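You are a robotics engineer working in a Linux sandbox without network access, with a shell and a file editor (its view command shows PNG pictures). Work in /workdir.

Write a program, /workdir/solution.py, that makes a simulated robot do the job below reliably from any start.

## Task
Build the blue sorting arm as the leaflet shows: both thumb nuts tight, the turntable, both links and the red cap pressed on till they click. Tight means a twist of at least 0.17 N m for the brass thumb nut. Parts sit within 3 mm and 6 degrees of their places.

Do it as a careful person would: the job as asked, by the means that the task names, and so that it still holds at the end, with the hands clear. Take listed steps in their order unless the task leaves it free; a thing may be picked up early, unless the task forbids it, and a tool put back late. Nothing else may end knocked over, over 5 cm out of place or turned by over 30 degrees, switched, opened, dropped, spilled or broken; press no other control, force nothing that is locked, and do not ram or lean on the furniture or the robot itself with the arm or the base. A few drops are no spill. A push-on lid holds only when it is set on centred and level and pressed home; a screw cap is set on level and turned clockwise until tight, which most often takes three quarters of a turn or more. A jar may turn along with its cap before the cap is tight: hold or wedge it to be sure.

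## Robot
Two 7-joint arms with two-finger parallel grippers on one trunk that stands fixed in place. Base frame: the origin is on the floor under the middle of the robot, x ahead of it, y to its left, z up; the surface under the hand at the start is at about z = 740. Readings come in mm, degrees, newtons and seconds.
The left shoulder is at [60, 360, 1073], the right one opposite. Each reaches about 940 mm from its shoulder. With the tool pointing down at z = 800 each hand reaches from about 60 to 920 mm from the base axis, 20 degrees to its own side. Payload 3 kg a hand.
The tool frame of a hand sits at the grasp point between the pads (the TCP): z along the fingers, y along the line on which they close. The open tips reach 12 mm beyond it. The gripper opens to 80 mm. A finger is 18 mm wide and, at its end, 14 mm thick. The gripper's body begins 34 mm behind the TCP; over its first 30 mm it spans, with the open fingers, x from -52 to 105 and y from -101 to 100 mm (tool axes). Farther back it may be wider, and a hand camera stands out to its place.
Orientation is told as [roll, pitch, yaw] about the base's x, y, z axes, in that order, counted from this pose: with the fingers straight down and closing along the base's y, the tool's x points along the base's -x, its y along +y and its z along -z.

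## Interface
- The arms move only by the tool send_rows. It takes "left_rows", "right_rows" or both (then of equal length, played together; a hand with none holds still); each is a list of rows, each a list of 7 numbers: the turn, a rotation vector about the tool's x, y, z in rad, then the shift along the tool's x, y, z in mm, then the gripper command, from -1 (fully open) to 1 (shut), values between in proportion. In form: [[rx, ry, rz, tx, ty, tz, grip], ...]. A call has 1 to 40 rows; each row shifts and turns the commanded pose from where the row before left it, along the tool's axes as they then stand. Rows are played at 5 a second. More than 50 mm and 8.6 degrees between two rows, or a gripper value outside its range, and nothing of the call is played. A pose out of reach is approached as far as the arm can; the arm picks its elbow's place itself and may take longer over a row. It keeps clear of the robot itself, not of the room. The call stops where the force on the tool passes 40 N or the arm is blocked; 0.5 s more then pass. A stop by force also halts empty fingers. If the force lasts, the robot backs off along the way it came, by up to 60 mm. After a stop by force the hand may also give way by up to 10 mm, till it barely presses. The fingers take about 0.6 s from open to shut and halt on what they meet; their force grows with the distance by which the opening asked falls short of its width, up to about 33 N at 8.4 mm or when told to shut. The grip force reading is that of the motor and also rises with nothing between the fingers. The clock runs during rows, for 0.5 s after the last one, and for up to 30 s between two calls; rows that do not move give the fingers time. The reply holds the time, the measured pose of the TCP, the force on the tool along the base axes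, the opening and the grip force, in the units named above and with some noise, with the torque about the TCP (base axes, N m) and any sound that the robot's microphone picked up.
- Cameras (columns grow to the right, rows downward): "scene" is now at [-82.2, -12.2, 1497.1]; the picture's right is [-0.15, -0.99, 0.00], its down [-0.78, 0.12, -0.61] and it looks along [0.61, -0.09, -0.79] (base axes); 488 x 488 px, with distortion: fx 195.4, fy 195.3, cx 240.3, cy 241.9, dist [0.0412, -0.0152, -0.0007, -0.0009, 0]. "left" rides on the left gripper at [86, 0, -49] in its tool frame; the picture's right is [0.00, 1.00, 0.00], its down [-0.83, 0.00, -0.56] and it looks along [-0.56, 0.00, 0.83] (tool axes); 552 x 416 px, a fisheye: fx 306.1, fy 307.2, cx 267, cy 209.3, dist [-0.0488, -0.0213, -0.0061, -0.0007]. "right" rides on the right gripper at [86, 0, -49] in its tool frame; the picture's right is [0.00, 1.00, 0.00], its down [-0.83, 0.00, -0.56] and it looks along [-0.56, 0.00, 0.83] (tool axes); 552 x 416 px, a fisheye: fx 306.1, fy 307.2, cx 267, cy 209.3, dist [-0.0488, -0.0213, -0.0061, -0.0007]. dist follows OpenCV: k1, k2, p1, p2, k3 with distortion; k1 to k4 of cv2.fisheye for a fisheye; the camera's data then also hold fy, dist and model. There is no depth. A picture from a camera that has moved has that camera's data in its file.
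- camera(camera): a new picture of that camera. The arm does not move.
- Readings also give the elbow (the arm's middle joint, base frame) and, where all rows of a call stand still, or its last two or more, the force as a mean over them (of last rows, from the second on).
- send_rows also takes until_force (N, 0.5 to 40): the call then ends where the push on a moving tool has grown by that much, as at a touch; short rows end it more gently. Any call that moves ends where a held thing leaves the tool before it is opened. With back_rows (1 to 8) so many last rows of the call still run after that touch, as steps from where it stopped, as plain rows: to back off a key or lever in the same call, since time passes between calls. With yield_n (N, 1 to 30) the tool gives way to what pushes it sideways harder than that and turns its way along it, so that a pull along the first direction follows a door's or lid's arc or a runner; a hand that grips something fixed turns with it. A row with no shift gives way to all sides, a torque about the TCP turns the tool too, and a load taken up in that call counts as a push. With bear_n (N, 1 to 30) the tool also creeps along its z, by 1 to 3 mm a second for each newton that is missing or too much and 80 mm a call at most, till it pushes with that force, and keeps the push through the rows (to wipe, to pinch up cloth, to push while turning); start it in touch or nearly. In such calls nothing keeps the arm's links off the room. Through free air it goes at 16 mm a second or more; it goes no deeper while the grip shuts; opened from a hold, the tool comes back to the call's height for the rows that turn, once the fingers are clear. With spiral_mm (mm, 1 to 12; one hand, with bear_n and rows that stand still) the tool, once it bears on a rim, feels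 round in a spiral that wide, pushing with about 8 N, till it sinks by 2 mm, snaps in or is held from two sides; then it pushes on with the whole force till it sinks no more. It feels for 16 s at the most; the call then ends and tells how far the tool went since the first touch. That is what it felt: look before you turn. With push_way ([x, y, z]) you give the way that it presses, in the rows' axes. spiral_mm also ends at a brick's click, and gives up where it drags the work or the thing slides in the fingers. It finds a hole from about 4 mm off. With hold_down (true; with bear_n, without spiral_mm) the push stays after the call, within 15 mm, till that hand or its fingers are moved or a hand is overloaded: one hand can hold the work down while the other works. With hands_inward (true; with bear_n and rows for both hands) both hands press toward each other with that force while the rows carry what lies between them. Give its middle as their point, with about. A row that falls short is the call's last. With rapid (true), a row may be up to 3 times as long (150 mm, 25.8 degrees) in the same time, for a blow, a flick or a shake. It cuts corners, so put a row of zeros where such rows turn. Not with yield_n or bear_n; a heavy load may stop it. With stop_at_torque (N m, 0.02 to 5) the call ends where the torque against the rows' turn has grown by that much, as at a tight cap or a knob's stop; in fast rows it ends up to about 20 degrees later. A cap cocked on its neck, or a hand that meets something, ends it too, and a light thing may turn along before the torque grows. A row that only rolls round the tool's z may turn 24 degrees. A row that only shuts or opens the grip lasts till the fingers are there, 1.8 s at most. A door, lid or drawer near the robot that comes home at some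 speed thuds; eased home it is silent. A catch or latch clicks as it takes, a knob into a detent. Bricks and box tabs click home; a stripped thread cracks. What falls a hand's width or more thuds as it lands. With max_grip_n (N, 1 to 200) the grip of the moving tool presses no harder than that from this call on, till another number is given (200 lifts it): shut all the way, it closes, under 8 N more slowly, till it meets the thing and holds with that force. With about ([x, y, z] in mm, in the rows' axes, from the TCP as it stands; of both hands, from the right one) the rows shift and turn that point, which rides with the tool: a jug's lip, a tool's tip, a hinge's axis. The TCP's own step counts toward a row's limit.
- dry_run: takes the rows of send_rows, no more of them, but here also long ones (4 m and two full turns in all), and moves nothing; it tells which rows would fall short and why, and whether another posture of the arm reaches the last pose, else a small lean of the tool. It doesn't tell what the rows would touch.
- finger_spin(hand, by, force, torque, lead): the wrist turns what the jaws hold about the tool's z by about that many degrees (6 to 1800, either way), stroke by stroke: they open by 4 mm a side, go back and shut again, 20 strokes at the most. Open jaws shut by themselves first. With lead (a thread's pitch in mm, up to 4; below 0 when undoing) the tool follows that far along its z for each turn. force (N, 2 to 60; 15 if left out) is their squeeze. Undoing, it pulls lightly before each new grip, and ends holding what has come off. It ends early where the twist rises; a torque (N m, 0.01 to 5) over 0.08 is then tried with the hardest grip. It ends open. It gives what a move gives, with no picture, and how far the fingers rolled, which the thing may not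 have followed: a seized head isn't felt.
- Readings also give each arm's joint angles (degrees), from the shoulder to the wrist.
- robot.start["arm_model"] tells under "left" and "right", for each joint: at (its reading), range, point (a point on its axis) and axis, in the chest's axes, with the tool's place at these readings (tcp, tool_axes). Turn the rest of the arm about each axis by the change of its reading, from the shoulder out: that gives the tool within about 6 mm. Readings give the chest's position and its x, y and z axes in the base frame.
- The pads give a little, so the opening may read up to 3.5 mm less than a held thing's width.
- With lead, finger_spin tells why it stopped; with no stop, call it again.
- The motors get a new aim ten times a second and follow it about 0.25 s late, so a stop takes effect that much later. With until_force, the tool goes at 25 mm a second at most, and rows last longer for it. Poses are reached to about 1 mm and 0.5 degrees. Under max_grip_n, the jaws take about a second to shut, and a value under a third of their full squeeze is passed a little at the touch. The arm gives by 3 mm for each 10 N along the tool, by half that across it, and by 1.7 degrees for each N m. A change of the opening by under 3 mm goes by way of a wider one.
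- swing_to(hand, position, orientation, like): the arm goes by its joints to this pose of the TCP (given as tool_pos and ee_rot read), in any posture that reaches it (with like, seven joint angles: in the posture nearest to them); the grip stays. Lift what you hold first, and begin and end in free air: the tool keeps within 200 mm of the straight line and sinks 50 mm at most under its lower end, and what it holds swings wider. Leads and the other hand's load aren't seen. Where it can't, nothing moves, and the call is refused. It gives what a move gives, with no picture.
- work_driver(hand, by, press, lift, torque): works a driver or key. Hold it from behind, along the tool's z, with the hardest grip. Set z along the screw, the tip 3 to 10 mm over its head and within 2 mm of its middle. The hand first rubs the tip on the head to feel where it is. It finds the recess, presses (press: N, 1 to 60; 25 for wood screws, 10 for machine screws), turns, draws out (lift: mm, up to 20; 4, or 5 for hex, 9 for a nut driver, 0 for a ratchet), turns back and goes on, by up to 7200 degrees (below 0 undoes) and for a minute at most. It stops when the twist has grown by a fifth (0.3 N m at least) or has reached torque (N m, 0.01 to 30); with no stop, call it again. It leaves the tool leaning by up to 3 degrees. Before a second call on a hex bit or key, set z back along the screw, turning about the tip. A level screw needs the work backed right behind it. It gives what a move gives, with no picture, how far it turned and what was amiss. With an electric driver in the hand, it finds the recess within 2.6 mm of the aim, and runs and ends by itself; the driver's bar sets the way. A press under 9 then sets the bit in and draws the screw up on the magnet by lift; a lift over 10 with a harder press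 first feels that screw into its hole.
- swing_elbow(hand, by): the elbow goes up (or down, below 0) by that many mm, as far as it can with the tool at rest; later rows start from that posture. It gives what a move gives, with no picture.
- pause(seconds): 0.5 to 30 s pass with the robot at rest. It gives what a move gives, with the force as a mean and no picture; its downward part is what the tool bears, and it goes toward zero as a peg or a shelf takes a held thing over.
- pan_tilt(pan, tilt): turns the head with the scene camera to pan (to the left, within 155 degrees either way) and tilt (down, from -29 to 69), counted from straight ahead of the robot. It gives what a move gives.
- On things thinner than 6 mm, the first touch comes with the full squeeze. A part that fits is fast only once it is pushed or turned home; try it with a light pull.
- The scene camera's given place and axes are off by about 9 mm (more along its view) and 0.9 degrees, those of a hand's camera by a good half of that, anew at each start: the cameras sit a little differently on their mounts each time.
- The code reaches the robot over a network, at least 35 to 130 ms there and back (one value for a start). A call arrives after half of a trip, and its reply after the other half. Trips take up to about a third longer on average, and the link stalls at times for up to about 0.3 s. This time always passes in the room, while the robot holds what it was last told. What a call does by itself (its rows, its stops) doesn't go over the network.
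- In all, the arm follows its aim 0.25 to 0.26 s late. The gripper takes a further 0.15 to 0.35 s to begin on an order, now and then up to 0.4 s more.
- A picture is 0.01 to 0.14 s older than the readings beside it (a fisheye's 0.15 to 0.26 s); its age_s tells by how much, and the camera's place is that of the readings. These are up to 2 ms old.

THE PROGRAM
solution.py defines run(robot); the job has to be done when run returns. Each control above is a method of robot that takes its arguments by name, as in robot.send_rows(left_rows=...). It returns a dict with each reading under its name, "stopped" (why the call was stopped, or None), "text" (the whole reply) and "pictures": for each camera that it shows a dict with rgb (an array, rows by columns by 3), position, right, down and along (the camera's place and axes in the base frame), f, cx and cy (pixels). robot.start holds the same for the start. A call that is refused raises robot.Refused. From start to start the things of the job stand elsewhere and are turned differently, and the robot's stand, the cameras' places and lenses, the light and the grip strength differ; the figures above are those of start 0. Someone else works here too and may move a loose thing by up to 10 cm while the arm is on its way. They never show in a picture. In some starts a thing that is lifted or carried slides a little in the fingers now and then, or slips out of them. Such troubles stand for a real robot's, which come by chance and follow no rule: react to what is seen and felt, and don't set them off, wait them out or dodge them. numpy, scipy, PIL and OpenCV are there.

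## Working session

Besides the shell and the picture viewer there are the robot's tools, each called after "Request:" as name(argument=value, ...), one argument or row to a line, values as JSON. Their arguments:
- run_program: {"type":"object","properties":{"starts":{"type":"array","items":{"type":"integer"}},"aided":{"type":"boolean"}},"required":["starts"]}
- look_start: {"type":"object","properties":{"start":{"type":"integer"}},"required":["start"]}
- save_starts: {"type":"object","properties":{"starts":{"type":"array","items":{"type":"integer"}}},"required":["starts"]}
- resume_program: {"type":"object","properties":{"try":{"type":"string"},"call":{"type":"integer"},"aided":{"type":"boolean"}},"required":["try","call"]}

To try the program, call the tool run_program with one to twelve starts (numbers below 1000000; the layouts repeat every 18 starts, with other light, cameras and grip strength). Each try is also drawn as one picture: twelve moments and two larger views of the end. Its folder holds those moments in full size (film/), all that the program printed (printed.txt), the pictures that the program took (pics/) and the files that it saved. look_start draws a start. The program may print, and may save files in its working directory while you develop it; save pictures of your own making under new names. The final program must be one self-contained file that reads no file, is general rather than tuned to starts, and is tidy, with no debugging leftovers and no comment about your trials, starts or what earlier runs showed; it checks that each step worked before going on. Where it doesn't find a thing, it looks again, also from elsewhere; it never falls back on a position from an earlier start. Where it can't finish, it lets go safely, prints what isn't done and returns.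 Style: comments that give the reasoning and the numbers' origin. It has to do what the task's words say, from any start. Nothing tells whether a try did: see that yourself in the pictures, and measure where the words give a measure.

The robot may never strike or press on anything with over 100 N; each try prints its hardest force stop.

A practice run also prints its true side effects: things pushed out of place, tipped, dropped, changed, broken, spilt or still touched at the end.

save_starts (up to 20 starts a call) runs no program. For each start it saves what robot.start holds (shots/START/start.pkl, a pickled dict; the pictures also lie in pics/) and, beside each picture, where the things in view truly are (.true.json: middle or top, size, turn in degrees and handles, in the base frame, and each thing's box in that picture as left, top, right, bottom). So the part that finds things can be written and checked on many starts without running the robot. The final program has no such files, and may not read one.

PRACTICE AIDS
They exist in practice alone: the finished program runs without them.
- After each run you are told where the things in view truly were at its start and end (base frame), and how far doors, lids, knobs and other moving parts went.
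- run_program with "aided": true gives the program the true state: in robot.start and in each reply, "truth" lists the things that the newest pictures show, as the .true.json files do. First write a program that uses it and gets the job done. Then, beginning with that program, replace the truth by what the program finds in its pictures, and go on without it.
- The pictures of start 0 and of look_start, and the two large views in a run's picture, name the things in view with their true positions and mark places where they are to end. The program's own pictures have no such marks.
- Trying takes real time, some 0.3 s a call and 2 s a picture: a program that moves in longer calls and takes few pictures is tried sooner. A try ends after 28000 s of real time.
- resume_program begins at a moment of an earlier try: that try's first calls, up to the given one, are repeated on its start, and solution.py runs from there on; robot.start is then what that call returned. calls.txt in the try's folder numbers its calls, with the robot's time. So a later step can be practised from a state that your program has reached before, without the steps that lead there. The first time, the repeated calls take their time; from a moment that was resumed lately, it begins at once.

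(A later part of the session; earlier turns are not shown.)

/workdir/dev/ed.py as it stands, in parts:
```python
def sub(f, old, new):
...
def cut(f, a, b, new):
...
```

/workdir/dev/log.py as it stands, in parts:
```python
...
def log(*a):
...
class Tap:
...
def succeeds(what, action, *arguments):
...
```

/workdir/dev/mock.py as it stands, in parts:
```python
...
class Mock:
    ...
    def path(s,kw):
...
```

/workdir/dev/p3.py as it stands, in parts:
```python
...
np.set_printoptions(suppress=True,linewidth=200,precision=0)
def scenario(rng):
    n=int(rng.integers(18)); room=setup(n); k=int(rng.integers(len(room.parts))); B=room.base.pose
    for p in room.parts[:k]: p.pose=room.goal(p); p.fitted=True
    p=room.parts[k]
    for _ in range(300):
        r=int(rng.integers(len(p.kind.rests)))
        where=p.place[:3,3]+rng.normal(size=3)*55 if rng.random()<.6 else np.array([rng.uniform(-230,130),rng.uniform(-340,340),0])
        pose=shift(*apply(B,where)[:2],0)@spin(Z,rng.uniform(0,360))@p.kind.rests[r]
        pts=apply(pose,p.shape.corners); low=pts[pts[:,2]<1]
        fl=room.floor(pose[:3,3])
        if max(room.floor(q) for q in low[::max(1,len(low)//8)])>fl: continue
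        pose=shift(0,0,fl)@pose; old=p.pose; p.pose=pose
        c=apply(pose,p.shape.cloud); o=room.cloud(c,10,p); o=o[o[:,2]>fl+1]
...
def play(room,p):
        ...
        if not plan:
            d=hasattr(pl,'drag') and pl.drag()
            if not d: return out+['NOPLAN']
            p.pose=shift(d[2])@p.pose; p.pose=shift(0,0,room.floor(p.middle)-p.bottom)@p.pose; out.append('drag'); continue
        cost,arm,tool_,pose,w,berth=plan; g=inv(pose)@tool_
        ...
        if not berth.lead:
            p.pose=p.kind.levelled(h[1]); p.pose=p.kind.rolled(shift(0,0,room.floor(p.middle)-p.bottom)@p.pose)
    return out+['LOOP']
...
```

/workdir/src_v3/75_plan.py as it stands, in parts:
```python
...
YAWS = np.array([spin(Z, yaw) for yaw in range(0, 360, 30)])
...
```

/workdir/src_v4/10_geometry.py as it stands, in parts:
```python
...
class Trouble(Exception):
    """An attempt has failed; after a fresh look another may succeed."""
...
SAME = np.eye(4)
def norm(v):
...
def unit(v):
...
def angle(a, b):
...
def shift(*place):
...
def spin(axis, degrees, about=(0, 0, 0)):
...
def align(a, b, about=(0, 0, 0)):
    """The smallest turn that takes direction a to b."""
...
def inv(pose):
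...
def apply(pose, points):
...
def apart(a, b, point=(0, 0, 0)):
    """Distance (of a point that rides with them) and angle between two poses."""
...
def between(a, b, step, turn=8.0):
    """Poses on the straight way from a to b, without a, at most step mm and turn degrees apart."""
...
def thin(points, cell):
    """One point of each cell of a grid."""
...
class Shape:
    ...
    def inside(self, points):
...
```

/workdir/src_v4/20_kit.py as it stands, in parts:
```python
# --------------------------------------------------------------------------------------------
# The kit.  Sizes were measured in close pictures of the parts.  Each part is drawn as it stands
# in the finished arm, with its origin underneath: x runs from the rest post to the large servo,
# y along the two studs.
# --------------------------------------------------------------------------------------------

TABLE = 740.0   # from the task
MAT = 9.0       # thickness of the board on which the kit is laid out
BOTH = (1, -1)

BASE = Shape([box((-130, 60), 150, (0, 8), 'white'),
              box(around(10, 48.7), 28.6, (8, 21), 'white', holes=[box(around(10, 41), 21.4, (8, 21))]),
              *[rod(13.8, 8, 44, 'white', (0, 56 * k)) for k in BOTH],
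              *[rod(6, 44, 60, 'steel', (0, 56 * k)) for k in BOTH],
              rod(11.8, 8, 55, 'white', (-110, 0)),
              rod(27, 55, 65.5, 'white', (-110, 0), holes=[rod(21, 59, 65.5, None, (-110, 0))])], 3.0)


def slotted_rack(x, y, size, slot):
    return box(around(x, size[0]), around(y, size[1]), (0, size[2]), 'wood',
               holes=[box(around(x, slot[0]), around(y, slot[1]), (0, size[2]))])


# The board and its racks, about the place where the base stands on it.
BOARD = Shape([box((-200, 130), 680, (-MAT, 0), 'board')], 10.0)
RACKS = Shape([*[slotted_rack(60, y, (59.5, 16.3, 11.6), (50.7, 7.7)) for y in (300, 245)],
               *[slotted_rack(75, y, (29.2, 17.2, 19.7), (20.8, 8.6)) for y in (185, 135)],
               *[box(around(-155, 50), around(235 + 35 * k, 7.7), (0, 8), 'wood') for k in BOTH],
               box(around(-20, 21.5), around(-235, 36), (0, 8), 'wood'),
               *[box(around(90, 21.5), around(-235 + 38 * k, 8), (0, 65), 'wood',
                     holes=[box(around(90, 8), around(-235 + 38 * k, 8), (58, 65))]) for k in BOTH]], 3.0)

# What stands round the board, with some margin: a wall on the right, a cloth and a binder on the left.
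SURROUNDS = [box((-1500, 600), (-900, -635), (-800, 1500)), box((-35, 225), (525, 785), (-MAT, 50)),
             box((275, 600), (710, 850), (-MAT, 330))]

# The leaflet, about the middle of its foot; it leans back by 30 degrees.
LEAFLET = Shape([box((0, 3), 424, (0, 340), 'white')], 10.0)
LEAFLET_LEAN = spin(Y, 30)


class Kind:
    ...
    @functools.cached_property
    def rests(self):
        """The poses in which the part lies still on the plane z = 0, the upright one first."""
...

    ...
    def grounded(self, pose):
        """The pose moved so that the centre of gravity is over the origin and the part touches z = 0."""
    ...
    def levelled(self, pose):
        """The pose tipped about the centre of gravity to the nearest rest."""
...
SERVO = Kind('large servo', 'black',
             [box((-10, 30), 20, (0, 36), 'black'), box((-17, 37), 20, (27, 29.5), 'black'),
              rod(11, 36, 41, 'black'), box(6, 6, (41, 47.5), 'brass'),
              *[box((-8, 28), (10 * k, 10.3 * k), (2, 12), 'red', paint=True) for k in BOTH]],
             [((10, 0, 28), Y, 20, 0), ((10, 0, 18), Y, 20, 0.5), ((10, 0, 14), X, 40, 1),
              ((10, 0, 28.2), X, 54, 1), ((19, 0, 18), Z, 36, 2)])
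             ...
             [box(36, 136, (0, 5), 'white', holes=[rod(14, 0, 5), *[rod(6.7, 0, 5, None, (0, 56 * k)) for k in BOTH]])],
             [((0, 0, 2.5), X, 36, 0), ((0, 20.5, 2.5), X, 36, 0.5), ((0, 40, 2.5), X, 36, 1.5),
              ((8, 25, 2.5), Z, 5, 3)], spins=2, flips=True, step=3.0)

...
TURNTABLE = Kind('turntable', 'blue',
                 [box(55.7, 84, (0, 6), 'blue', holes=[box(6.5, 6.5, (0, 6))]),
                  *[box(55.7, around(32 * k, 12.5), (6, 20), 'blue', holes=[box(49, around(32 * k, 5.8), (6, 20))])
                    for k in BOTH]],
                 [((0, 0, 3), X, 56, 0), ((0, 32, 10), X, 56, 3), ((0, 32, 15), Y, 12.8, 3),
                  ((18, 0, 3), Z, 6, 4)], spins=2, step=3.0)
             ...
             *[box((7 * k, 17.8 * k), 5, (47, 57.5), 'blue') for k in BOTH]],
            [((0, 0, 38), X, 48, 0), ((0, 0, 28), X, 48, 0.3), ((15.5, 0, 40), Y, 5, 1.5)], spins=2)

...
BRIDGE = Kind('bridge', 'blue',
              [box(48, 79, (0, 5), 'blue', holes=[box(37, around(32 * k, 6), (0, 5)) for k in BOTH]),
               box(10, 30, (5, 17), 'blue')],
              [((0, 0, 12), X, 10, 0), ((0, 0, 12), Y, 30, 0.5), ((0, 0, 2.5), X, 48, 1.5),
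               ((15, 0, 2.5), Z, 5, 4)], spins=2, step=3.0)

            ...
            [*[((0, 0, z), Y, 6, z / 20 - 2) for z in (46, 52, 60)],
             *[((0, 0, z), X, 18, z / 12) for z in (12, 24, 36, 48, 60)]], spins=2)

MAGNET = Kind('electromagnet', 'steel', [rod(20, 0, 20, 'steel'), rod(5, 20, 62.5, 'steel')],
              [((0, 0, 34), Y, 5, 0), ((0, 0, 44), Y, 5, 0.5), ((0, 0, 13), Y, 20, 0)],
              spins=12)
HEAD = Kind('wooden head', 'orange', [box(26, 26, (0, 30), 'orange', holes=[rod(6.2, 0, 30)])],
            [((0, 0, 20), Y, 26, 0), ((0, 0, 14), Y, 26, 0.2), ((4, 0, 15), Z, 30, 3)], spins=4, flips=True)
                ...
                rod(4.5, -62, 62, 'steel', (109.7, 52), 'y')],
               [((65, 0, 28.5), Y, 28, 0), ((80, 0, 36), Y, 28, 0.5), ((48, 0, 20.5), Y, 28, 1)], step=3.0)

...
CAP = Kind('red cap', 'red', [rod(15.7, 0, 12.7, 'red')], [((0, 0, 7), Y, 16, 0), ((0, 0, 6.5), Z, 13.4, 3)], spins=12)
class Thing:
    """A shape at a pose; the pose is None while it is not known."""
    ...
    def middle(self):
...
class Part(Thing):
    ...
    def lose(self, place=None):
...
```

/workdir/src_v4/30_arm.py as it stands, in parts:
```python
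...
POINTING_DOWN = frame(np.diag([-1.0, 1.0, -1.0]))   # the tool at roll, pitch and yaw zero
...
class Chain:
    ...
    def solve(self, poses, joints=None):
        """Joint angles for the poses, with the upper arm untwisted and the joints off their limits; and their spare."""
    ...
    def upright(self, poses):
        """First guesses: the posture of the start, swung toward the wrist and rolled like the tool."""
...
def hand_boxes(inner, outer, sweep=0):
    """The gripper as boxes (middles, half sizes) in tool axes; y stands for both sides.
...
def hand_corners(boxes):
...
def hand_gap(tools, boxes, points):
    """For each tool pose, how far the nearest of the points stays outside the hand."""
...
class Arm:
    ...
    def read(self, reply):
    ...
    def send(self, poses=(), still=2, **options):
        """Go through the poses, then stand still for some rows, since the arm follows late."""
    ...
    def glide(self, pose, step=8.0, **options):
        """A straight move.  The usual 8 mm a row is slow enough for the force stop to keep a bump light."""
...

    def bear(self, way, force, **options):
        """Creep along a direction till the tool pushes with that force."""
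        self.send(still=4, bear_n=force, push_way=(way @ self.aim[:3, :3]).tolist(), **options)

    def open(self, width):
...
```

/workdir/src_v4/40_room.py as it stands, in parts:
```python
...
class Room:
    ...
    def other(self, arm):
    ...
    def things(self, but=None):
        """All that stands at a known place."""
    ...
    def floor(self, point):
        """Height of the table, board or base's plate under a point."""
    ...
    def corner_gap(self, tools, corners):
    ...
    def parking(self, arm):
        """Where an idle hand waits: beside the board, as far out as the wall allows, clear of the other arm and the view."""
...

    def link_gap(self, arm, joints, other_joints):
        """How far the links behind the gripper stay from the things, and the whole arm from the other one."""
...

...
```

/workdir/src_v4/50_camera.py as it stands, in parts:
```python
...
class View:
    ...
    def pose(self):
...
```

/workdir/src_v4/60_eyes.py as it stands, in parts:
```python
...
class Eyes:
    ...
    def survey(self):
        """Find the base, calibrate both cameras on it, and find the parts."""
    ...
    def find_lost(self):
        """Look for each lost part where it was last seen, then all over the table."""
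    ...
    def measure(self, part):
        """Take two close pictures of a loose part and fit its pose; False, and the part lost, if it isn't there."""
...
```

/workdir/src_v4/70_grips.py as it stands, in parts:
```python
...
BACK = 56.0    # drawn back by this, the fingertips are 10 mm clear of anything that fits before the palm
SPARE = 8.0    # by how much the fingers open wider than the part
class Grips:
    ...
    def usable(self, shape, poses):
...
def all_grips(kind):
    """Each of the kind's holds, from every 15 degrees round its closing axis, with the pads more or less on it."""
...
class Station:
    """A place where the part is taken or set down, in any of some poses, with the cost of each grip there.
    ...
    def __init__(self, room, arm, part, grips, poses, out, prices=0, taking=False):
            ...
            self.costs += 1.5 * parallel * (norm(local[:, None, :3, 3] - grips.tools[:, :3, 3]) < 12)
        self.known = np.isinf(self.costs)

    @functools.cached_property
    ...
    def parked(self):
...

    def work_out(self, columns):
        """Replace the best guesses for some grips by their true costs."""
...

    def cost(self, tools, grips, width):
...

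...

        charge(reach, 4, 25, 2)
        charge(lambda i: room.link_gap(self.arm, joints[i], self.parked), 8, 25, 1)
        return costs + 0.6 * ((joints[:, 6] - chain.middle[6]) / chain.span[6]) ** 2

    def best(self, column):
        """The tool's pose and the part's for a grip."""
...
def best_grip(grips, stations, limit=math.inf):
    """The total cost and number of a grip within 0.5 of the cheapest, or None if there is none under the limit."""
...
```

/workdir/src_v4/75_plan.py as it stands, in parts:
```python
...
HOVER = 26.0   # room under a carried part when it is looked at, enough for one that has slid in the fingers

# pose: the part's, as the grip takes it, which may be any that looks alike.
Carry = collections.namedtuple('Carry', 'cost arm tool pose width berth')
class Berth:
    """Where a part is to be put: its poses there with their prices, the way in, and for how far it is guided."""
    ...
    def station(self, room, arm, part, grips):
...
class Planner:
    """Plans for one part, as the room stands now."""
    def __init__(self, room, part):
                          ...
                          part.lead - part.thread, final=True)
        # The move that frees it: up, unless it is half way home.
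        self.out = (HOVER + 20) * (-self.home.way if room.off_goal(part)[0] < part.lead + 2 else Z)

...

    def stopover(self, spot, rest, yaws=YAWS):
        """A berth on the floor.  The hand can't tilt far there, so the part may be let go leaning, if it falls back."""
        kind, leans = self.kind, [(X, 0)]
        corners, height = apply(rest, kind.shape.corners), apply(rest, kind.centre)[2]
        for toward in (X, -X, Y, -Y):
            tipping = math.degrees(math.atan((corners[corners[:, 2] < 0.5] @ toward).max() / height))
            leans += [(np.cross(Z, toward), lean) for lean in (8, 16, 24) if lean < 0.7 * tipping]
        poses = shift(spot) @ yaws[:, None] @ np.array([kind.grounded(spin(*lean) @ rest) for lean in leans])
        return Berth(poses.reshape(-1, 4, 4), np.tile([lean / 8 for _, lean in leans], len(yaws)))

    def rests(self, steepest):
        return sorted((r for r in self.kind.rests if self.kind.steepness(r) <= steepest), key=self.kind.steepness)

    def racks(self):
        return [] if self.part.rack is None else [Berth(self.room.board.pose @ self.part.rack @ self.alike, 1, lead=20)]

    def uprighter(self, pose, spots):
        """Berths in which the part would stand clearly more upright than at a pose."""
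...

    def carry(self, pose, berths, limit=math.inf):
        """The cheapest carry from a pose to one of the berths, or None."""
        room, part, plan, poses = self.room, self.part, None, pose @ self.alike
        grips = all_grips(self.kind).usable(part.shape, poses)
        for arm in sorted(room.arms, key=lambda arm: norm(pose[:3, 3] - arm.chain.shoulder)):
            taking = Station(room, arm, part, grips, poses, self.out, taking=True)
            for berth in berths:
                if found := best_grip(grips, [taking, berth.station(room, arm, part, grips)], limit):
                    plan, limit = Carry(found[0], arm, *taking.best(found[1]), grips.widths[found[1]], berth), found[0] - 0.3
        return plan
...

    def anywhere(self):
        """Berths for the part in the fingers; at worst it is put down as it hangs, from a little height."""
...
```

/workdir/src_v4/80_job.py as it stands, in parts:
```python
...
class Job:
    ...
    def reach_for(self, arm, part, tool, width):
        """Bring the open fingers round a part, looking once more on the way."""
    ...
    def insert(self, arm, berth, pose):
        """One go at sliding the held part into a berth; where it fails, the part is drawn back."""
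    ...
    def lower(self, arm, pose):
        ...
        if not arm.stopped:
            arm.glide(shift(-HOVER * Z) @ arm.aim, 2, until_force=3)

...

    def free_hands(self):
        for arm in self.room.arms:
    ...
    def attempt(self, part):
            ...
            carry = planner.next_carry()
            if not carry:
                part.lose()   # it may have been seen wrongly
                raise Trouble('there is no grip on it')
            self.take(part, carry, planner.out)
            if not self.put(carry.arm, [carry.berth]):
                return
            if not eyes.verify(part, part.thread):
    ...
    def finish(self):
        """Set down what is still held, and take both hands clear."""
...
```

```bash
cd /workdir; export OMP_NUM_THREADS=1 OPENBLAS_NUM_THREADS=1; python3 - <<'E'
import sys; sys.path.insert(0,'dev')
from ed import *
sub('75_plan.py',"for lean in (8, 16, 24) if lean < 0.7 * tipping]","for lean in (8, 16, 24, 36, 48, 60) if lean < 0.75 * tipping]")
sub('75_plan.py',"""        room, part, plan, poses = self.room, self.part, None, pose @ self.alike
        grips = all_grips(self.kind).usable(part.shape, poses)
        for arm in sorted(room.arms, key=lambda arm: norm(pose[:3, 3] - arm.chain.shoulder)):
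            taking = Station(room, arm, part, grips, poses, self.out, taking=True)
            for berth in berths:
                if found := best_grip(grips, [taking, berth.station(room, arm, part, grips)], limit):
""","""        plan = None
        for taking in self.takings if pose is self.part.pose else self.stations(pose):
            arm, grips = taking.arm, taking.grips
            for berth in berths:
                if found := best_grip(grips, [taking, berth.station(self.room, arm, self.part, grips)], limit):
""")
sub('75_plan.py','''    def carry(self, pose, berths, limit=math.inf):
''','''    def stations(self, pose):
        """For taking the part at a pose, with the nearer hand first."""
        poses = pose @ self.alike
        grips = all_grips(self.kind).usable(self.part.shape, poses)
        return [Station(self.room, arm, self.part, grips, poses, self.out, taking=True)
                for arm in sorted(self.room.arms, key=lambda arm: norm(pose[:3, 3] - arm.chain.shoulder))]

    @functools.cached_property
    def takings(self):
        """The stations of the hands that can take the part where it is."""
        return [station for station in self.stations(self.part.pose) if best_grip(station.grips, [station])]

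    def carry(self, pose, berths, limit=math.inf):
''')
E
./build.sh dev/log.py; cd dev; (timeout 570 python3 p8.py 1 'large|clamp|nut|turn' > /tmp/p8a.txt & timeout 570 python3 p8.py 1 'side|small|bridge|link|elec|head|fore|cap' > /tmp/p8b.txt; wait); cat /tmp/p8a.txt /tmp/p8b.txt | cut -c1-200
```

```text
large servo rest 0 steep 0 ['home r w20 0>0 c1 2s'] 2s
large servo rest 0 steep 0 ['home r w20 0>0 c1 2s'] 2s
large servo rest 1 steep 75 ['home r w20 60>15 c4 1s'] 1s
large servo rest 1 steep 75 ['home r w20 45>29 c6 2s'] 2s
large servo rest 2 steep 75 ['stop0@-109,-460 r w20 60>15 c3 2s', 'home r w20 0>0 c1 2s'] 3s
large servo rest 2 steep 75 ['stop0@-109,-460 r w20 45>30 c4 1s', 'home r w20 0>0 c1 2s'] 3s
large servo rest 3 steep 90 ['stop16@-109,-454 r w54 15>59 c9 1s', 'home r w20 0>0 c1 2s'] 3s
large servo rest 3 steep 90 ['stop16@-109,-465 r w54 44>29 c10 1s', 'home r w20 0>0 c1 2s'] 3s
large servo rest 4 steep 90 ['stop16@-109,-465 r w54 45>29 c8 1s', 'home r w20 0>0 c1 2s'] 3s
large servo rest 4 steep 90 ['stop16@-109,-465 r w54 45>29 c8 1s', 'home r w20 0>0 c1 2s'] 3s
large servo rest 5 steep 128 ['stop24@-101,-460 r w20 67>35 c11 1s', 'home r w20 0>0 c1 2s'] 3s
large servo rest 5 steep 128 ['stop75@-116,-459 r w20 37>14 c3 4s', 'home r w20 60>15 c4 1s'] 6s
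large servo rest 6 steep 157 ['stop75@-121,-460 r w20 51>29 c4 3s', 'stop0@-109,-460 r w20 60>15 c3 2s', 'home r w20 0>0 c1 2s'] 6s
large servo rest 6 steep 157 ['stop75@-121,-460 r w20 51>29 c5 3s', 'stop0@-109,-460 r w20 60>15 c3 2s', 'home r w20 0>0 c1 2s'] 6s
clamp plate rest 0 steep 0 ['home l w36 0>0 c3 1s'] 1s
clamp plate rest 0 steep 0 ['home l w36 0>0 c3 0s'] 0s
clamp plate rest 1 steep 90 ['stop60@-109,482 l w5 0>29 c13 2s', 'stop60@-109,482 l w5 0>29 c12 2s', 'stop60@-109,482 l w5 0>29 c12 2s', 'stop60@-109,482 l w5 0>29 c12 2s', 'stop60@-109,482 l w5 0>29 
clamp plate rest 1 steep 90 ['stop60@-109,482 l w5 0>29 c12 2s', 'stop60@-109,482 l w5 0>29 c12 2s', 'stop60@-109,482 l w5 0>29 c12 2s', 'stop60@-109,482 l w5 0>29 c12 2s', 'stop60@-109,482 l w5 0>29 
left thumb nut rest 0 steep 0 ['home l w24 15>15 c2 1s'] 1s
left thumb nut rest 0 steep 0 ['home l w24 15>15 c2 1s'] 1s
left thumb nut rest 1 steep 90 ['stop90@-67,464 l w14 15>15 c5 6s', 'home l w24 44>45 c5 2s'] 8s
left thumb nut rest 1 steep 90 ['stop90@-52,455 l w24 30>30 c3 5s', 'home l w24 60>30 c7 2s'] 7s
left thumb nut rest 2 steep 180 ['stop106@-66,464 l w24 15>59 c9 1s', 'home l w24 44>45 c5 3s'] 4s
left thumb nut rest 2 steep 180 ['stop106@-66,464 l w24 15>59 c9 1s', 'home l w24 44>45 c5 2s'] 4s
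turntable rest 0 steep 0 ['home r w56 0>0 c1 1s'] 1s
turntable rest 0 steep 0 ['home r w56 0>0 c1 1s'] 1s
turntable rest 1 steep 90 ['stop0@30,-449 r w13 59>30 c9 11s', 'home r w56 0>0 c1 1s'] 12s
turntable rest 1 steep 90 ['stop24@27,-451 r w13 30>36 c11 8s', 'home r w56 0>0 c2 1s'] 9s
turntable rest 2 steep 180 ['NOPLAN'] 46s
turntable rest 2 steep 180 ['NOPLAN'] 45s
right side plate rest 0 steep 0 ['home l w48 0>0 c1 2s'] 2s
right side plate rest 0 steep 0 ['home l w48 0>0 c1 2s'] 2s
right side plate rest 1 steep 90 ['home l w5 30>59 c6 1s'] 1s
right side plate rest 1 steep 90 ['stop24@81,454 l w5 30>35 c8 2s', 'home l w48 0>0 c1 2s'] 4s
right side plate rest 2 steep 90 ['stop90@-38,472 l w48 15>15 c4 4s', 'home r w48 45>44 c9 1s'] 5s
right side plate rest 2 steep 90 ['stop114@-48,479 l w48 30>6 c8 3s', 'home r w48 30>59 c9 1s'] 4s
right small servo rest 0 steep 0 ['home l w37 0>0 c4 2s'] 2s
right small servo rest 0 steep 0 ['home l w13 0>0 c4 1s'] 1s
right small servo rest 1 steep 64 ['stop0@-59,461 l w13 18>45 c6 2s', 'home l w13 0>0 c3 1s'] 3s
right small servo rest 1 steep 64 ['home l w13 63>0 c5 1s'] 1s
right small servo rest 2 steep 90 ['stop24@-66,456 l w23 44>21 c9 2s', 'home l w13 0>0 c4 1s'] 4s
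right small servo rest 2 steep 90 ['stop90@-67,472 l w29 15>15 c4 6s', 'stop24@-66,456 l w23 44>21 c9 2s', 'home l w13 0>0 c4 2s'] 10s
right small servo rest 3 steep 90 ['stop16@-64,461 l w37 15>58 c9 2s', 'home l w13 0>0 c4 2s'] 4s
right small servo rest 3 steep 90 ['stop24@-64,456 l w37 45>20 c9 2s', 'home l w13 0>0 c3 1s'] 3s
right small servo rest 4 steep 90 ['stop90@-66,473 l w29 15>15 c4 6s', 'stop24@-65,458 l w37 44>21 c9 2s', 'home l w37 0>0 c4 1s'] 10s
right small servo rest 4 steep 90 ['stop90@-67,472 l w29 45>29 c9 2s', 'stop24@-66,456 l w23 44>21 c9 2s', 'home l w13 0>0 c4 1s'] 6s
right small servo rest 5 steep 180 ['stop114@-72,465 l w37 15>50 c10 2s', 'stop24@-64,456 l w37 45>20 c9 2s', 'home l w13 0>0 c3 1s'] 5s
right small servo rest 5 steep 180 ['stop106@-71,466 l w23 15>59 c9 3s', 'stop24@-66,456 l w23 44>21 c9 2s', 'home l w13 0>0 c4 1s'] 7s
bridge rest 0 steep 0 ['home r w10 0>0 c1 1s'] 1s
bridge rest 0 steep 0 ['home r w10 0>0 c1 1s'] 1s
bridge rest 1 steep 148 ['NOPLAN'] 0s
bridge rest 1 steep 148 ['NOPLAN'] 0s
bridge rest 2 steep 180 ['NOPLAN'] 38s
bridge rest 2 steep 180 ['NOPLAN'] 29s
right link rest 0 steep 90 ['stop90@-40,493 l w18 29>29 c7 5s', 'home r w18 45>44 c13 0s'] 6s
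right link rest 0 steep 90 ['stop106@-27,478 l w18 30>14 c9 4s', 'home r w18 44>44 c13 0s'] 4s
right link rest 1 steep 90 ['NOPLAN'] 0s
right link rest 1 steep 90 ['home l w6 45>45 c11 1s'] 1s
electromagnet rest 0 steep 0 ['home r w5 0>0 c1 5s'] 5s
electromagnet rest 0 steep 0 ['home r w5 0>0 c1 5s'] 5s
electromagnet rest 1 steep 90 ['home r w5 45>45 c5 1s'] 1s
electromagnet rest 1 steep 90 ['home r w5 30>59 c5 1s'] 1s
wooden head rest 0 steep 0 ['home r w26 0>0 c1 1s'] 1s
wooden head rest 0 steep 0 ['home r w26 0>0 c1 0s'] 0s
wooden head rest 1 steep 90 ['home r w26 15>74 c5 1s'] 1s
wooden head rest 1 steep 90 ['home r w26 15>74 c6 2s'] 2s
forearm rest 0 steep 25 ['home r w28 24>0 c2 0s'] 0s
forearm rest 0 steep 25 ['home r w28 24>0 c2 0s'] 0s
forearm rest 1 steep 158 ['NOPLAN'] 5s
forearm rest 1 steep 158 ['NOPLAN'] 6s
red cap rest 0 steep 0 ['home l w16 15>15 c3 1s'] 1s
red cap rest 0 steep 0 ['home l w16 15>15 c3 1s'] 1s
red cap rest 1 steep 90 ['stop90@-65,463 l w13 15>15 c5 5s', 'home l w16 44>44 c9 1s'] 6s
red cap rest 1 steep 90 ['stop90@-54,463 l w13 15>15 c6 4s', 'home l w16 15>74 c8 1s'] 4s
red cap rest 2 steep 180 ['stop114@-65,462 l w16 15>51 c8 1s', 'home l w16 45>44 c9 1s'] 2s
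red cap rest 2 steep 180 ['stop114@-65,462 l w16 15>51 c8 2s', 'home l w16 45>44 c9 1s'] 3s
```

```bash
cd /workdir; export OMP_NUM_THREADS=1 OPENBLAS_NUM_THREADS=1; python3 - <<'E'
import sys; sys.path.insert(0,'dev')
from ed import *
cut('75_plan.py','    def stopover(','    def rests(','''    def stopover(self, spot, rest, yaws=YAWS):
        """A berth on the floor.  The hand can't tilt far there, so the part may be let go leaning, if it falls back.

        A flat part that has to be turned right over is let go at a steep lean, if need be from a finger's breadth.
        """
        kind, leans = self.kind, [(X, 0, 0)]
        corners, height = apply(rest, kind.shape.corners), apply(rest, kind.centre)[2]
        for toward in (X, -X, Y, -Y):
            tipping = math.degrees(math.atan((corners[corners[:, 2] < 0.5] @ toward).max() / height))
            leans += [(np.cross(Z, toward), lean, lift) for lean, lift in self.leans if lean < tipping - min(0.3 * tipping, 8)]
        poses = np.array([shift(lift * Z) @ kind.grounded(spin(axis, lean) @ rest) for axis, lean, lift in leans])
        return Berth((shift(spot) @ yaws[:, None] @ poses).reshape(-1, 4, 4),
                     np.tile([(lean + lift) / 8 for _, lean, lift in leans], len(yaws)))

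''')
sub('75_plan.py',"""        # The move that frees it""","""        self.leans = [(lean, lift) for lean in (8, 16, 24) for lift in (0,)]+[(lean, lift) for lean in (36,48,60,68) for lift in (0,20)]
        # The move that frees it""")
sub('20_kit.py',"""((0, 0, 2.5), X, 48, 1.5),
""","""((0, 0, 2.5), X, 48, 1.5),((0, 30, 2.5), X, 48, 2.5),
""")
sub('20_kit.py',"""((48, 0, 20.5), Y, 28, 1)]""","""((48, 0, 20.5), Y, 28, 1), ((22, 0, 8), Y, 28, 3), ((0, 0, 2.2), Y, 28, 4)]""")
sub('dev/p3.py',"p.pose=p.kind.levelled(h[1]);","p.pose=p.kind.levelled(berth.poses[abs(berth.poses-h[1]).sum((1,2)).argmin()//berth.n*berth.n] if hasattr(berth,'n') else h[1]);")
E
cat >> dev/p3.py <<'E'
E
python3 - <<'E'
s=open('/workdir/dev/p3.py').read()
s=s.replace("def scenario(","""_so=Planner.stopover
def stopover(s,spot,rest,yaws=YAWS):
    b=_so(s,spot,rest,yaws); b.n=len(b.poses)//len(yaws); return b
Planner.stopover=stopover
def scenario(""",1)
open('/workdir/dev/p3.py','w').write(s)
E
./build.sh dev/log.py; cd dev; (timeout 570 python3 p8.py 1 'clamp|turn' > /tmp/p8a.txt & timeout 570 python3 p8.py 1 'bridge|link|fore' > /tmp/p8b.txt; wait); cat /tmp/p8a.txt /tmp/p8b.txt | cut -c1-200
```

```text
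clamp plate rest 0 steep 0 ['home l w36 0>0 c3 0s'] 0s
clamp plate rest 0 steep 0 ['home l w36 0>0 c3 0s'] 0s
clamp plate rest 1 steep 90 ['stop60@-109,482 l w5 0>29 c13 2s', 'home l w36 0>0 c3 0s'] 3s
clamp plate rest 1 steep 90 ['stop60@-109,482 l w5 0>29 c12 1s', 'home l w36 0>0 c3 0s'] 2s
turntable rest 0 steep 0 ['home r w56 0>0 c1 1s'] 1s
turntable rest 0 steep 0 ['home r w56 0>0 c1 1s'] 1s
turntable rest 1 steep 90 ['stop0@30,-449 r w13 59>30 c9 9s', 'home r w56 0>0 c1 1s'] 9s
turntable rest 1 steep 90 ['stop24@27,-451 r w13 30>36 c11 7s', 'home r w56 0>0 c2 1s'] 8s
turntable rest 2 steep 180 ['stop68@24,-446 r w56 45>67 c23 1s', 'home r w56 0>0 c1 1s'] 1s
turntable rest 2 steep 180 ['stop68@23,-449 r w56 60>52 c18 1s', 'home r w56 0>0 c1 1s'] 2s
bridge rest 0 steep 0 ['home r w10 0>0 c1 1s'] 1s
bridge rest 0 steep 0 ['home r w10 0>0 c1 1s'] 1s
bridge rest 1 steep 148 ['NOPLAN'] 0s
bridge rest 1 steep 148 ['NOPLAN'] 0s
bridge rest 2 steep 180 ['stop68@-119,-496 r w48 45>67 c21 1s', 'home r w10 0>0 c1 1s'] 1s
bridge rest 2 steep 180 ['stop68@-119,-496 r w48 45>67 c21 1s', 'home r w10 0>0 c1 1s'] 1s
right link rest 0 steep 90 ['stop90@-40,493 l w18 29>29 c7 5s', 'home r w18 45>44 c13 0s'] 6s
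right link rest 0 steep 90 ['stop106@-27,478 l w18 30>14 c9 4s', 'home r w18 45>44 c13 0s'] 5s
right link rest 1 steep 90 ['NOPLAN'] 0s
right link rest 1 steep 90 ['home l w6 45>45 c11 1s'] 1s
forearm rest 0 steep 25 ['home r w28 24>0 c2 1s'] 1s
forearm rest 0 steep 25 ['home r w28 24>0 c2 0s'] 0s
forearm rest 1 steep 158 ['stop158@91,-408 r w28 7>7 c1 4s', 'stop93@18,-480 r w28 52>57 c17 1s', 'home r w28 24>0 c2 0s'] 5s
forearm rest 1 steep 158 ['stop93@18,-480 r w28 52>57 c17 1s', 'home r w28 24>0 c2 0s'] 1s
```

```bash
cd /workdir; export OMP_NUM_THREADS=1 OPENBLAS_NUM_THREADS=1; python3 - <<'E'
import sys; sys.path.insert(0,'dev')
from ed import *
cut('75_plan.py','    def stopover(','    def rests(','''    def stopover(self, spot, rest, yaws=YAWS):
        """A berth on the floor.  The hand can't tilt far there, so the part may be let go leaning, if it falls back."""
        kind, leans = self.kind, [(X, 0, 0)]
        corners, height = apply(rest, kind.shape.corners), apply(rest, kind.centre)[2]
        for toward in (X, -X, Y, -Y):
            tipping = math.degrees(math.atan((corners[corners[:, 2] < 0.5] @ toward).max() / height))
            leans += [(np.cross(Z, toward), lean, lift) for lean, lift in LEANS if lean < max(0.7 * tipping, tipping - 10)]
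        poses = np.array([shift(lift * Z) @ kind.grounded(spin(axis, lean) @ rest) for axis, lean, lift in leans])
        return Berth((shift(spot) @ yaws[:, None] @ poses).reshape(-1, 4, 4),
                     np.tile([(lean + lift) / 8 for _, lean, lift in leans], len(yaws)))

''')
cut('75_plan.py',"        self.leans =","        # The move that frees it","")
sub('75_plan.py',"""# pose: the part's, as""","""# Leans and heights at which a part may be let go; the steep ones turn a flat part right over.
LEANS = [(8, 0), (16, 0), (24, 0), *itertools.product((36, 48, 60, 68), (0, 20))]

# pose: the part's, as""")
sub('20_kit.py',"""((0, 0, 2.5), X, 48, 1.5),((0, 30, 2.5), X, 48, 2.5),
               ((15""","""((0, 0, 2.5), X, 48, 1.5),
               ((0, 30, 2.5), X, 48, 2.5), ((15""")
sub('20_kit.py',"""((48, 0, 20.5), Y, 28, 1), ((22, 0, 8), Y, 28, 3), ((0, 0, 2.2), Y, 28, 4)]""","""((48, 0, 20.5), Y, 28, 1),
                ((22, 0, 8), Y, 28, 3), ((0, 0, 2.2), Y, 28, 4)]""")
sub('20_kit.py',"""((15.5, 0, 40), Y, 5, 1.5)], spins=2)""","""((15.5, 0, 40), Y, 5, 1.5),
             ((0, 0, 9), X, 48, 2), ((12.5, 0, 28.7), Z, 57.5, 3)], spins=2)""")
sub('20_kit.py',"((0, 40, 2.5), X, 36, 1.5),\n              ((8","((0, 40, 2.5), X, 36, 1.5),\n              ((0, 60, 2.5), X, 36, 3), ((8")
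sub('20_kit.py',"for z in (12, 24, 36, 48, 60)]]","for z in (12, 24, 36, 48, 60, 74)]]")
cut('75_plan.py','    @functools.cached_property\n    def takings','    def anywhere(','''    def carry(self, takings, berths, limit=math.inf):
        """The cheapest carry from one of the stations to one of the berths, or None."""
        plan = None
        for taking, berth in itertools.product(takings, berths):
            arm, grips = taking.arm, taking.grips
            if found := best_grip(grips, [taking, berth.station(self.room, arm, self.part, grips)], limit):
                plan, limit = Carry(found[0], arm, *taking.best(found[1]), grips.widths[found[1]], berth), found[0] - 0.3
        return plan

    def detour(self, takings, steepest):
        """A carry to a stopover, with the part so turned there that the next carry takes it home or more upright."""
        for rest, spot in itertools.product(self.rests(steepest), self.spots):
            onward, plan, limit = [self.home, *self.uprighter(rest, [spot])], None, math.inf
            for yaws in [YAWS] if self.kind.round and abs(rest[2, 2]) > 0.99 else YAWS[:, None]:
                berth = self.stopover(spot, rest, yaws)
                if (first := self.carry(takings, [berth], limit - 3)) \\
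                        and (second := self.carry(self.takings(berth.poses[0]), onward, limit - first.cost)):
                    plan, limit = first, first.cost + second.cost - 0.5
            if plan:
                return plan
        return None

    def next_carry(self):
        """Straight home if a fair grip allows it; else to a place where the part stands more upright, or more freely."""
        pose, steepness = self.part.pose, self.kind.steepness(self.part.pose)
        if here := self.takings(pose):
            return (self.carry(here, [self.home], 9) or self.carry(here, self.uprighter(pose, []), 9)
                    or self.detour(here, steepness - 35) or self.carry(here, [self.home])
                    or self.carry(here, self.uprighter(pose, self.spots)) or self.detour(here, steepness + 20))
        # It may lean farther than the hand can.  The pads still hold it if they meet it halfway, good enough for a stopover.
        up = max((k * axis for k in BOTH for axis in pose[:3, :3].T), key=lambda axis: axis[2])
        halfway = Thing(self.part.shape, align(up, up + Z, self.part.middle) @ pose)
        here = self.takings(shift((self.part.bottom - halfway.bottom) * Z) @ halfway.pose) if angle(up, Z) < 36 else []
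        return self.detour(here, steepness - 35) or self.detour(here, steepness + 20) if here else None

''')
sub('75_plan.py','''    def stations(self, pose):
        """For taking the part at a pose, with the nearer hand first."""
        poses = pose @ self.alike
        grips = all_grips(self.kind).usable(self.part.shape, poses)
        return [Station(self.room, arm, self.part, grips, poses, self.out, taking=True)
                for arm in sorted(self.room.arms, key=lambda arm: norm(pose[:3, 3] - arm.chain.shoulder))]
''','''    def takings(self, pose):
        """Stations for the hands that can take the part at a pose, the nearer hand first."""
        poses = pose @ self.alike
        grips = all_grips(self.kind).usable(self.part.shape, poses)
        stations = [Station(self.room, arm, self.part, grips, poses, self.out, taking=True)
                    for arm in sorted(self.room.arms, key=lambda arm: norm(pose[:3, 3] - arm.chain.shoulder))]
        return [station for station in stations if best_grip(grips, [station])]
''')
open('src/77_drag.py','w').write('''# --------------------------------------------------------------------------------------------
# Planning a drag.  The palm is 200 mm wide and only 46 mm behind the fingertips, so no grip
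# reaches a part that has fallen close to something tall; the shut fingertips mostly still do.
# --------------------------------------------------------------------------------------------

def free_moves(room, part):
    """Level shifts that a part is free to make, the best for each direction; first those that gain most room."""
    body = apply(part.pose, part.shape.cloud) + 1.5 * Z   # lifted off what it lies on
    near = [t for t in room.things(part) if norm(t.middle - part.middle) < t.shape.radius + part.shape.radius + 120]
    points = np.vstack([room.cloud(body, 300, part), part.middle + 999])
    tall, low = (cKDTree(points[points[:, 2] > part.bottom + height, :2]) for height in (35, 3))

    def overlap(move):
        return sum(t.shape.inside(apply(inv(t.pose), body + move)).sum() for t in near)

    def worth(move):
        """Room for the palm and for the fingers, well within the table and off the leaflet."""
        place = apply(inv(room.board.pose), part.middle + move)[:2]
        return (min(tall.query((part.middle + move)[:2])[0], 110) + 2 * min(low.query((body + move)[:, :2])[0].min(), 22)
                - 2 * norm(place - np.clip(place, (-190, -480), (70, 420))) - 0.1 * norm(move))

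    most = overlap(0) + 3
    rays = [list(itertools.takewhile(lambda move: overlap(move) <= most, np.outer(range(6, 121, 6), way)))
            for way in YAWS[:, :3, 0]]
    return sorted((max(ray[3:], key=worth) for ray in rays if ray[3:]), key=worth, reverse=True)


def touches(room, part):
    """Tool poses with the shut fingertips on top of a part, the steadiest first."""
    cloud, shut = apply(part.pose, part.shape.cloud), hand_boxes(0, 0)
    # Spots 3 mm within the top faces, since the hand errs by a millimetre or two.
    spots = np.vstack([cloud + 3 * way for way in YAWS[::3, :3, 0]])
    tops = ~part.shape.inside(apply(inv(part.pose), spots + Z))
    for way in YAWS[::3, :3, 0]:
        tops &= part.shape.inside(apply(inv(part.pose), spots + 2 * way - 2 * Z))
    spots, tools, costs = thin(spots[tops], 3 + part.shape.radius / 8), [], []
    for yaw, pitch, roll in itertools.product(range(0, 360, 15), (0, 20, -20, 35, 50), (0, 20, -20)):
        turn = spin(Z, yaw) @ spin(Y, pitch) @ spin(X, roll) @ POINTING_DOWN
        tips = apply(turn, list(itertools.product((-9, 9), (-14, 14), [12])))
        tools += [shift(spot - tips[tips[:, 2] < tips[:, 2].min() + 0.1].mean(0)) @ turn for spot in spots]
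        costs += [abs(pitch) + abs(roll) + norm((spot - apply(part.pose, part.kind.centre))[:2]) for spot in spots]
    tools = np.reshape(tools, (-1, 4, 4))[np.argsort(costs)]
    tools = tools[room.corner_gap(tools, hand_corners(shut)) > 1]
    tools = tools[hand_gap(tools, hand_boxes(0, 0, BACK), room.cloud(cloud, 230, part)) > 3]
    return tools[hand_gap(tools, shut, cloud) > -1.2]


def plan_drag(room, part):
    """The arm, its pose on the part and the shift that take a part to where there is more room; or None."""
    tools, shut = touches(room, part), hand_boxes(0, 0, 8)
    points = room.cloud(part.middle[None], 350, part)
    for move in free_moves(room, part):
        way, clear = [shift(move * share) for share in np.linspace(0, 1, 8)], tools
        for step in way[1:]:
            clear = clear[np.minimum(hand_gap(step @ clear, shut, points) - 1, room.corner_gap(step @ clear, hand_corners(shut))) > 1]
        for arm in sorted(room.arms, key=lambda arm: norm(part.middle - arm.chain.shoulder)):
            left = np.array([tool for tool in clear[:600] if all(apart(tool, bad)[1] > 25 or apart(tool, bad)[0] > 12
                                                                 for bad in arm.shunned)]).reshape(-1, 4, 4)
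            for step in (SAME, way[-1], shift(BACK * Z)):
                if len(left):
                    joints, spare = arm.chain.solve(step @ left)
                    left = left[(spare > 8) & (room.link_gap(arm, joints, room.parked(room.other(arm))) > 12)]
            if len(left):
                return arm, left[0], move
    return None
''')
cut('70_grips.py','    @functools.cached_property\n    def parked','    def work_out','')
sub('70_grips.py',"room.link_gap(self.arm, joints[i], self.parked)","room.link_gap(self.arm, joints[i], self.parked)")
sub('70_grips.py',"        self.known = np.isinf(self.costs)\n","        self.known, self.parked = np.isinf(self.costs), room.parked(room.other(arm))\n")
sub('40_room.py','''    def link_gap(''','''    def parked(self, arm):
        return arm.chain.solve(self.parking(arm)[None])[0][0]

    def link_gap(''')
sub('80_job.py','''    def free_hands(self):''','''    def drag(self, part, arm, tool, move):
        """Slide a part along under the shut fingertips, in short calls, lest it jam or they slip off it."""
        self.reach_for(arm, part, shift(6 * Z) @ tool, -SPARE)
        arm.glide(shift(-4 * Z) @ tool, 2, until_force=2)
        start = arm.pose[:3, 3]
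        for _ in range(round(norm(move) / 12)):
            arm.bear(-Z, 3, between(arm.aim, shift(12 * unit(move)) @ arm.aim, 4))
            if norm(arm.force[:2]) > 7 or arm.pose[2, 3] < start[2] - 12:
                break
        part.lose(part.middle + arm.pose[:3, 3] - start)
        arm.shunned.append(tool)
        arm.glide(shift(6 * Z) @ arm.aim)
        arm.glide(arm.aim @ shift(-BACK * Z))

    def free_hands(self):''')
sub('80_job.py','''            if not carry:
                part.lose()   # it may have been seen wrongly
                raise Trouble('there is no grip on it')
''','''            if not carry:
                if drag := plan_drag(self.room, part):
                    return self.drag(part, *drag)
                part.lose()   # it may have been seen wrongly
                raise Trouble('there is no grip on it')
''')
sub('30_arm.py','''    def bear(self, way, force, **options):
        """Creep along a direction till the tool pushes with that force."""
        self.send(still=4, bear_n=force,''','''    def bear(self, way, force, poses=(), **options):
        """Creep along a direction till the tool pushes with that force, and keep it up through any poses."""
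        self.send(poses, 1 if poses else 4, bear_n=force,''')
sub('80_job.py',"arm.glide(shift(-HOVER * Z) @ arm.aim, 2, until_force=3)","arm.glide(shift(-12 * Z) @ arm.aim, 2, until_force=3)")
cut('dev/p3.py',"            d=hasattr(pl,'drag')","            if not d:","            d=plan_drag(room,p)\n")
sub('dev/p3.py',"out.append('drag')","out.append('drag%.0f t%.0f %.0fs'%(norm(d[2]),angle(d[1][:3,2],-Z),time.time()-t0))")
E
./build.sh dev/log.py; cd dev; S=($(cat /tmp/seeds)); (timeout 570 python3 p3.py s ${S[@]:0:15} > /tmp/p3a.txt & timeout 570 python3 p3.py s ${S[@]:15} > /tmp/p3b.txt; wait); cat /tmp/p3a.txt /tmp/p3b.txt | cut -c1-230
```

```text
1 L 8 left small servo rest 5 steep 180 [21. 45. 22.] ['NOPLAN'] 2s
3 L 14 clamp plate rest 1 steep 90 [-51.  32.  26.] ['stop60@21,448 l w5 0>29 c13 5s', 'home l w36 0>0 c3 0s'] 5s
11 L 2 left thumb nut rest 2 steep 180 [-220. -239.   -2.] ['drag78 t0 2s', 'stop106@44,-416 r w24 14>59 c11 10s', 'stop24@37,-411 r w24 15>50 c8 4s', 'home r w24 0>0 c1 2s'] 18s
16 L 9 bridge rest 1 steep 148 [ -20. -286.   10.] ['drag48 t0 19s', 'drag24 t0 29s', 'drag24 t0 26s', 'drag24 t0 28s', 'drag24 t0 30s', 'drag24 t0 30s', 'LOOP'] 162s
20 L 16 turntable rest 2 steep 180 [ 118. -140.   10.] ['stop180@99,-410 r w56 15>15 c2 21s', 'stop68@100,-416 r w56 60>51 c17 2s', 'home r w56 0>0 c1 1s'] 23s
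37 L 2 left link rest 1 steep 90 [ 33. 103.   9.] ['drag120 t20 5s', 'home l w6 15>74 c5 0s'] 5s
38 L 4 right small servo rest 1 steep 64 [-51. -43.  22.] ['drag108 t20 2s', 'home r w13 63>0 c6 1s'] 3s
39 L 17 left small servo rest 1 steep 64 [-49. -32.  22.] ['drag120 t20 5s', 'home r w13 33>29 c7 1s'] 6s
42 L 1 electromagnet rest 1 steep 90 [  39. -279.   10.] ['drag90 t0 2s', 'drag30 t0 3s', 'home r w5 15>74 c6 2s'] 7s
44 L 12 clamp plate rest 1 steep 90 [44. 34. 26.] ['stop60@42,450 l w5 15>33 c15 2s', 'home l w36 0>0 c3 0s'] 3s
45 L 16 bridge rest 1 steep 148 [-85. -47.  18.] ['drag90 t0 2s', 'drag24 t0 21s', 'drag24 t0 22s', 'drag24 t0 13s', 'drag24 t0 28s', 'drag24 t0 28s', 'LOOP'] 113s
51 L 6 red cap rest 2 steep 180 [-41. -18.  14.] ['NOPLAN'] 2s
61 L 7 right side plate rest 2 steep 90 [-20. 106.   3.] ['drag84 t0 3s', 'home r w48 15>74 c7 0s'] 3s
62 L 8 bridge rest 1 steep 148 [-129.  133.   10.] ['drag24 t0 33s', 'drag24 t0 30s', 'drag24 t0 39s', 'drag24 t0 40s', 'drag24 t0 23s', 'drag24 t0 41s', 'LOOP'] 206s
100 L 13 wooden head rest 0 steep 0 [-80. -53.  23.] ['drag84 t20 8s', 'home r w26 0>0 c1 1s'] 9s
105 L 5 right link rest 1 steep 90 [ 88. -17.   9.] ['drag78 t20 4s', 'drag48 t0 3s', 'home r w6 15>75 c8 2s'] 9s
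106 L 9 red cap rest 1 steep 90 [44. 27. 16.] ['NOPLAN'] 5s
107 L 1 right link rest 1 steep 90 [ 100. -134.    9.] ['drag72 t20 3s', 'home r w6 15>75 c9 1s'] 4s
110 L 10 forearm rest 1 steep 158 [ -89. -183.    2.] ['stop158@-37,-460 r w28 7>7 c1 16s', 'stop93@-147,-475 r w28 52>57 c16 1s', 'home r w28 24>0 c2 1s'] 18s
112 L 3 clamp plate rest 0 steep 0 [118. 200.   3.] ['drag120 t20 3s', 'home l w36 0>0 c4 1s'] 4s
113 L 5 clamp plate rest 1 steep 90 [-123.   54.   26.] ['stop60@-128,461 l w5 0>29 c12 3s', 'home l w36 0>0 c3 1s'] 3s
114 L 2 left link rest 1 steep 90 [ 51. 115.   9.] ['drag120 t0 4s', 'home r w6 15>74 c6 0s'] 4s
115 L 11 left link rest 1 steep 90 [-39.  -2.  17.] ['drag120 t50 3s', 'home r w6 15>74 c5 0s'] 3s
118 L 7 forearm rest 1 steep 158 [-50. 267.   2.] ['stop85@-99,-483 l w28 37>80 c20 2s', 'home r w28 9>15 c3 0s'] 2s
124 L 15 electromagnet rest 1 steep 90 [56. 99. 10.] ['drag120 t20 3s', 'home l w20 15>74 c8 1s'] 4s
126 L 5 large servo rest 0 steep 0 [128.  49.  24.] ['drag54 t0 7s', 'home l w20 0>0 c1 1s'] 8s
```

```bash
cd /workdir; export OMP_NUM_THREADS=1 OPENBLAS_NUM_THREADS=1; sed -i 's/self.detour(here, steepness + 20)/self.detour(here, 180)/g' src/75_plan.py; cat > dev/x4.py <<'E'
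# experiment: drag every loose part once
def run(robot):
    try:
        job = Job(Tap(robot)); job.eyes.survey(); room = job.room
        for p in room.parts:
            if p.kind in (SERVO, TURNTABLE, BRIDGE, MAGNET, HEAD, CAP) or p.name in ('left thumb nut', 'left small servo'):
                def one():
                    job.eyes.find_lost(); job.eyes.measure(p); before = p.pose
                    d = plan_drag(room, p)
                    if not d: return log('NO DRAG', p.name)
                    log('DRAG', p.name, 'steep %.0f' % p.kind.steepness(p.pose), d[0].side, 'tilt %.0f' % angle(d[1][:3, 2], -Z), 'move', d[2], 'tool', d[1][:3, 3])
                    job.drag(p, *d); job.eyes.find_lost()
                    log('DRAGGED', p.name, p.pose is not None and (p.middle - apply(before, p.shape.middle), p.kind.steepness(p.pose)))
                succeeds(p.name, one)
        job.finish()
    except Exception: log(traceback.format_exc())
E
./build.sh dev/log.py dev/x4.py; cd dev; timeout 500 python3 p3.py s 16 62 | cut -c1-250
```

```text
16 L 9 bridge rest 1 steep 148 [ -20. -286.   10.] ['stop180@-160,-400 r w48 16>0 c4 35s', 'stop68@-159,-403 r w48 59>51 c20 2s', 'home r w10 0>0 c1 1s'] 38s
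62 L 8 bridge rest 1 steep 148 [-129.  133.   10.] ['stop180@-60,439 l w48 16>0 c3 41s', 'stop68@-59,443 l w48 60>52 c19 2s', 'home l w10 0>0 c1 1s'] 43s
```

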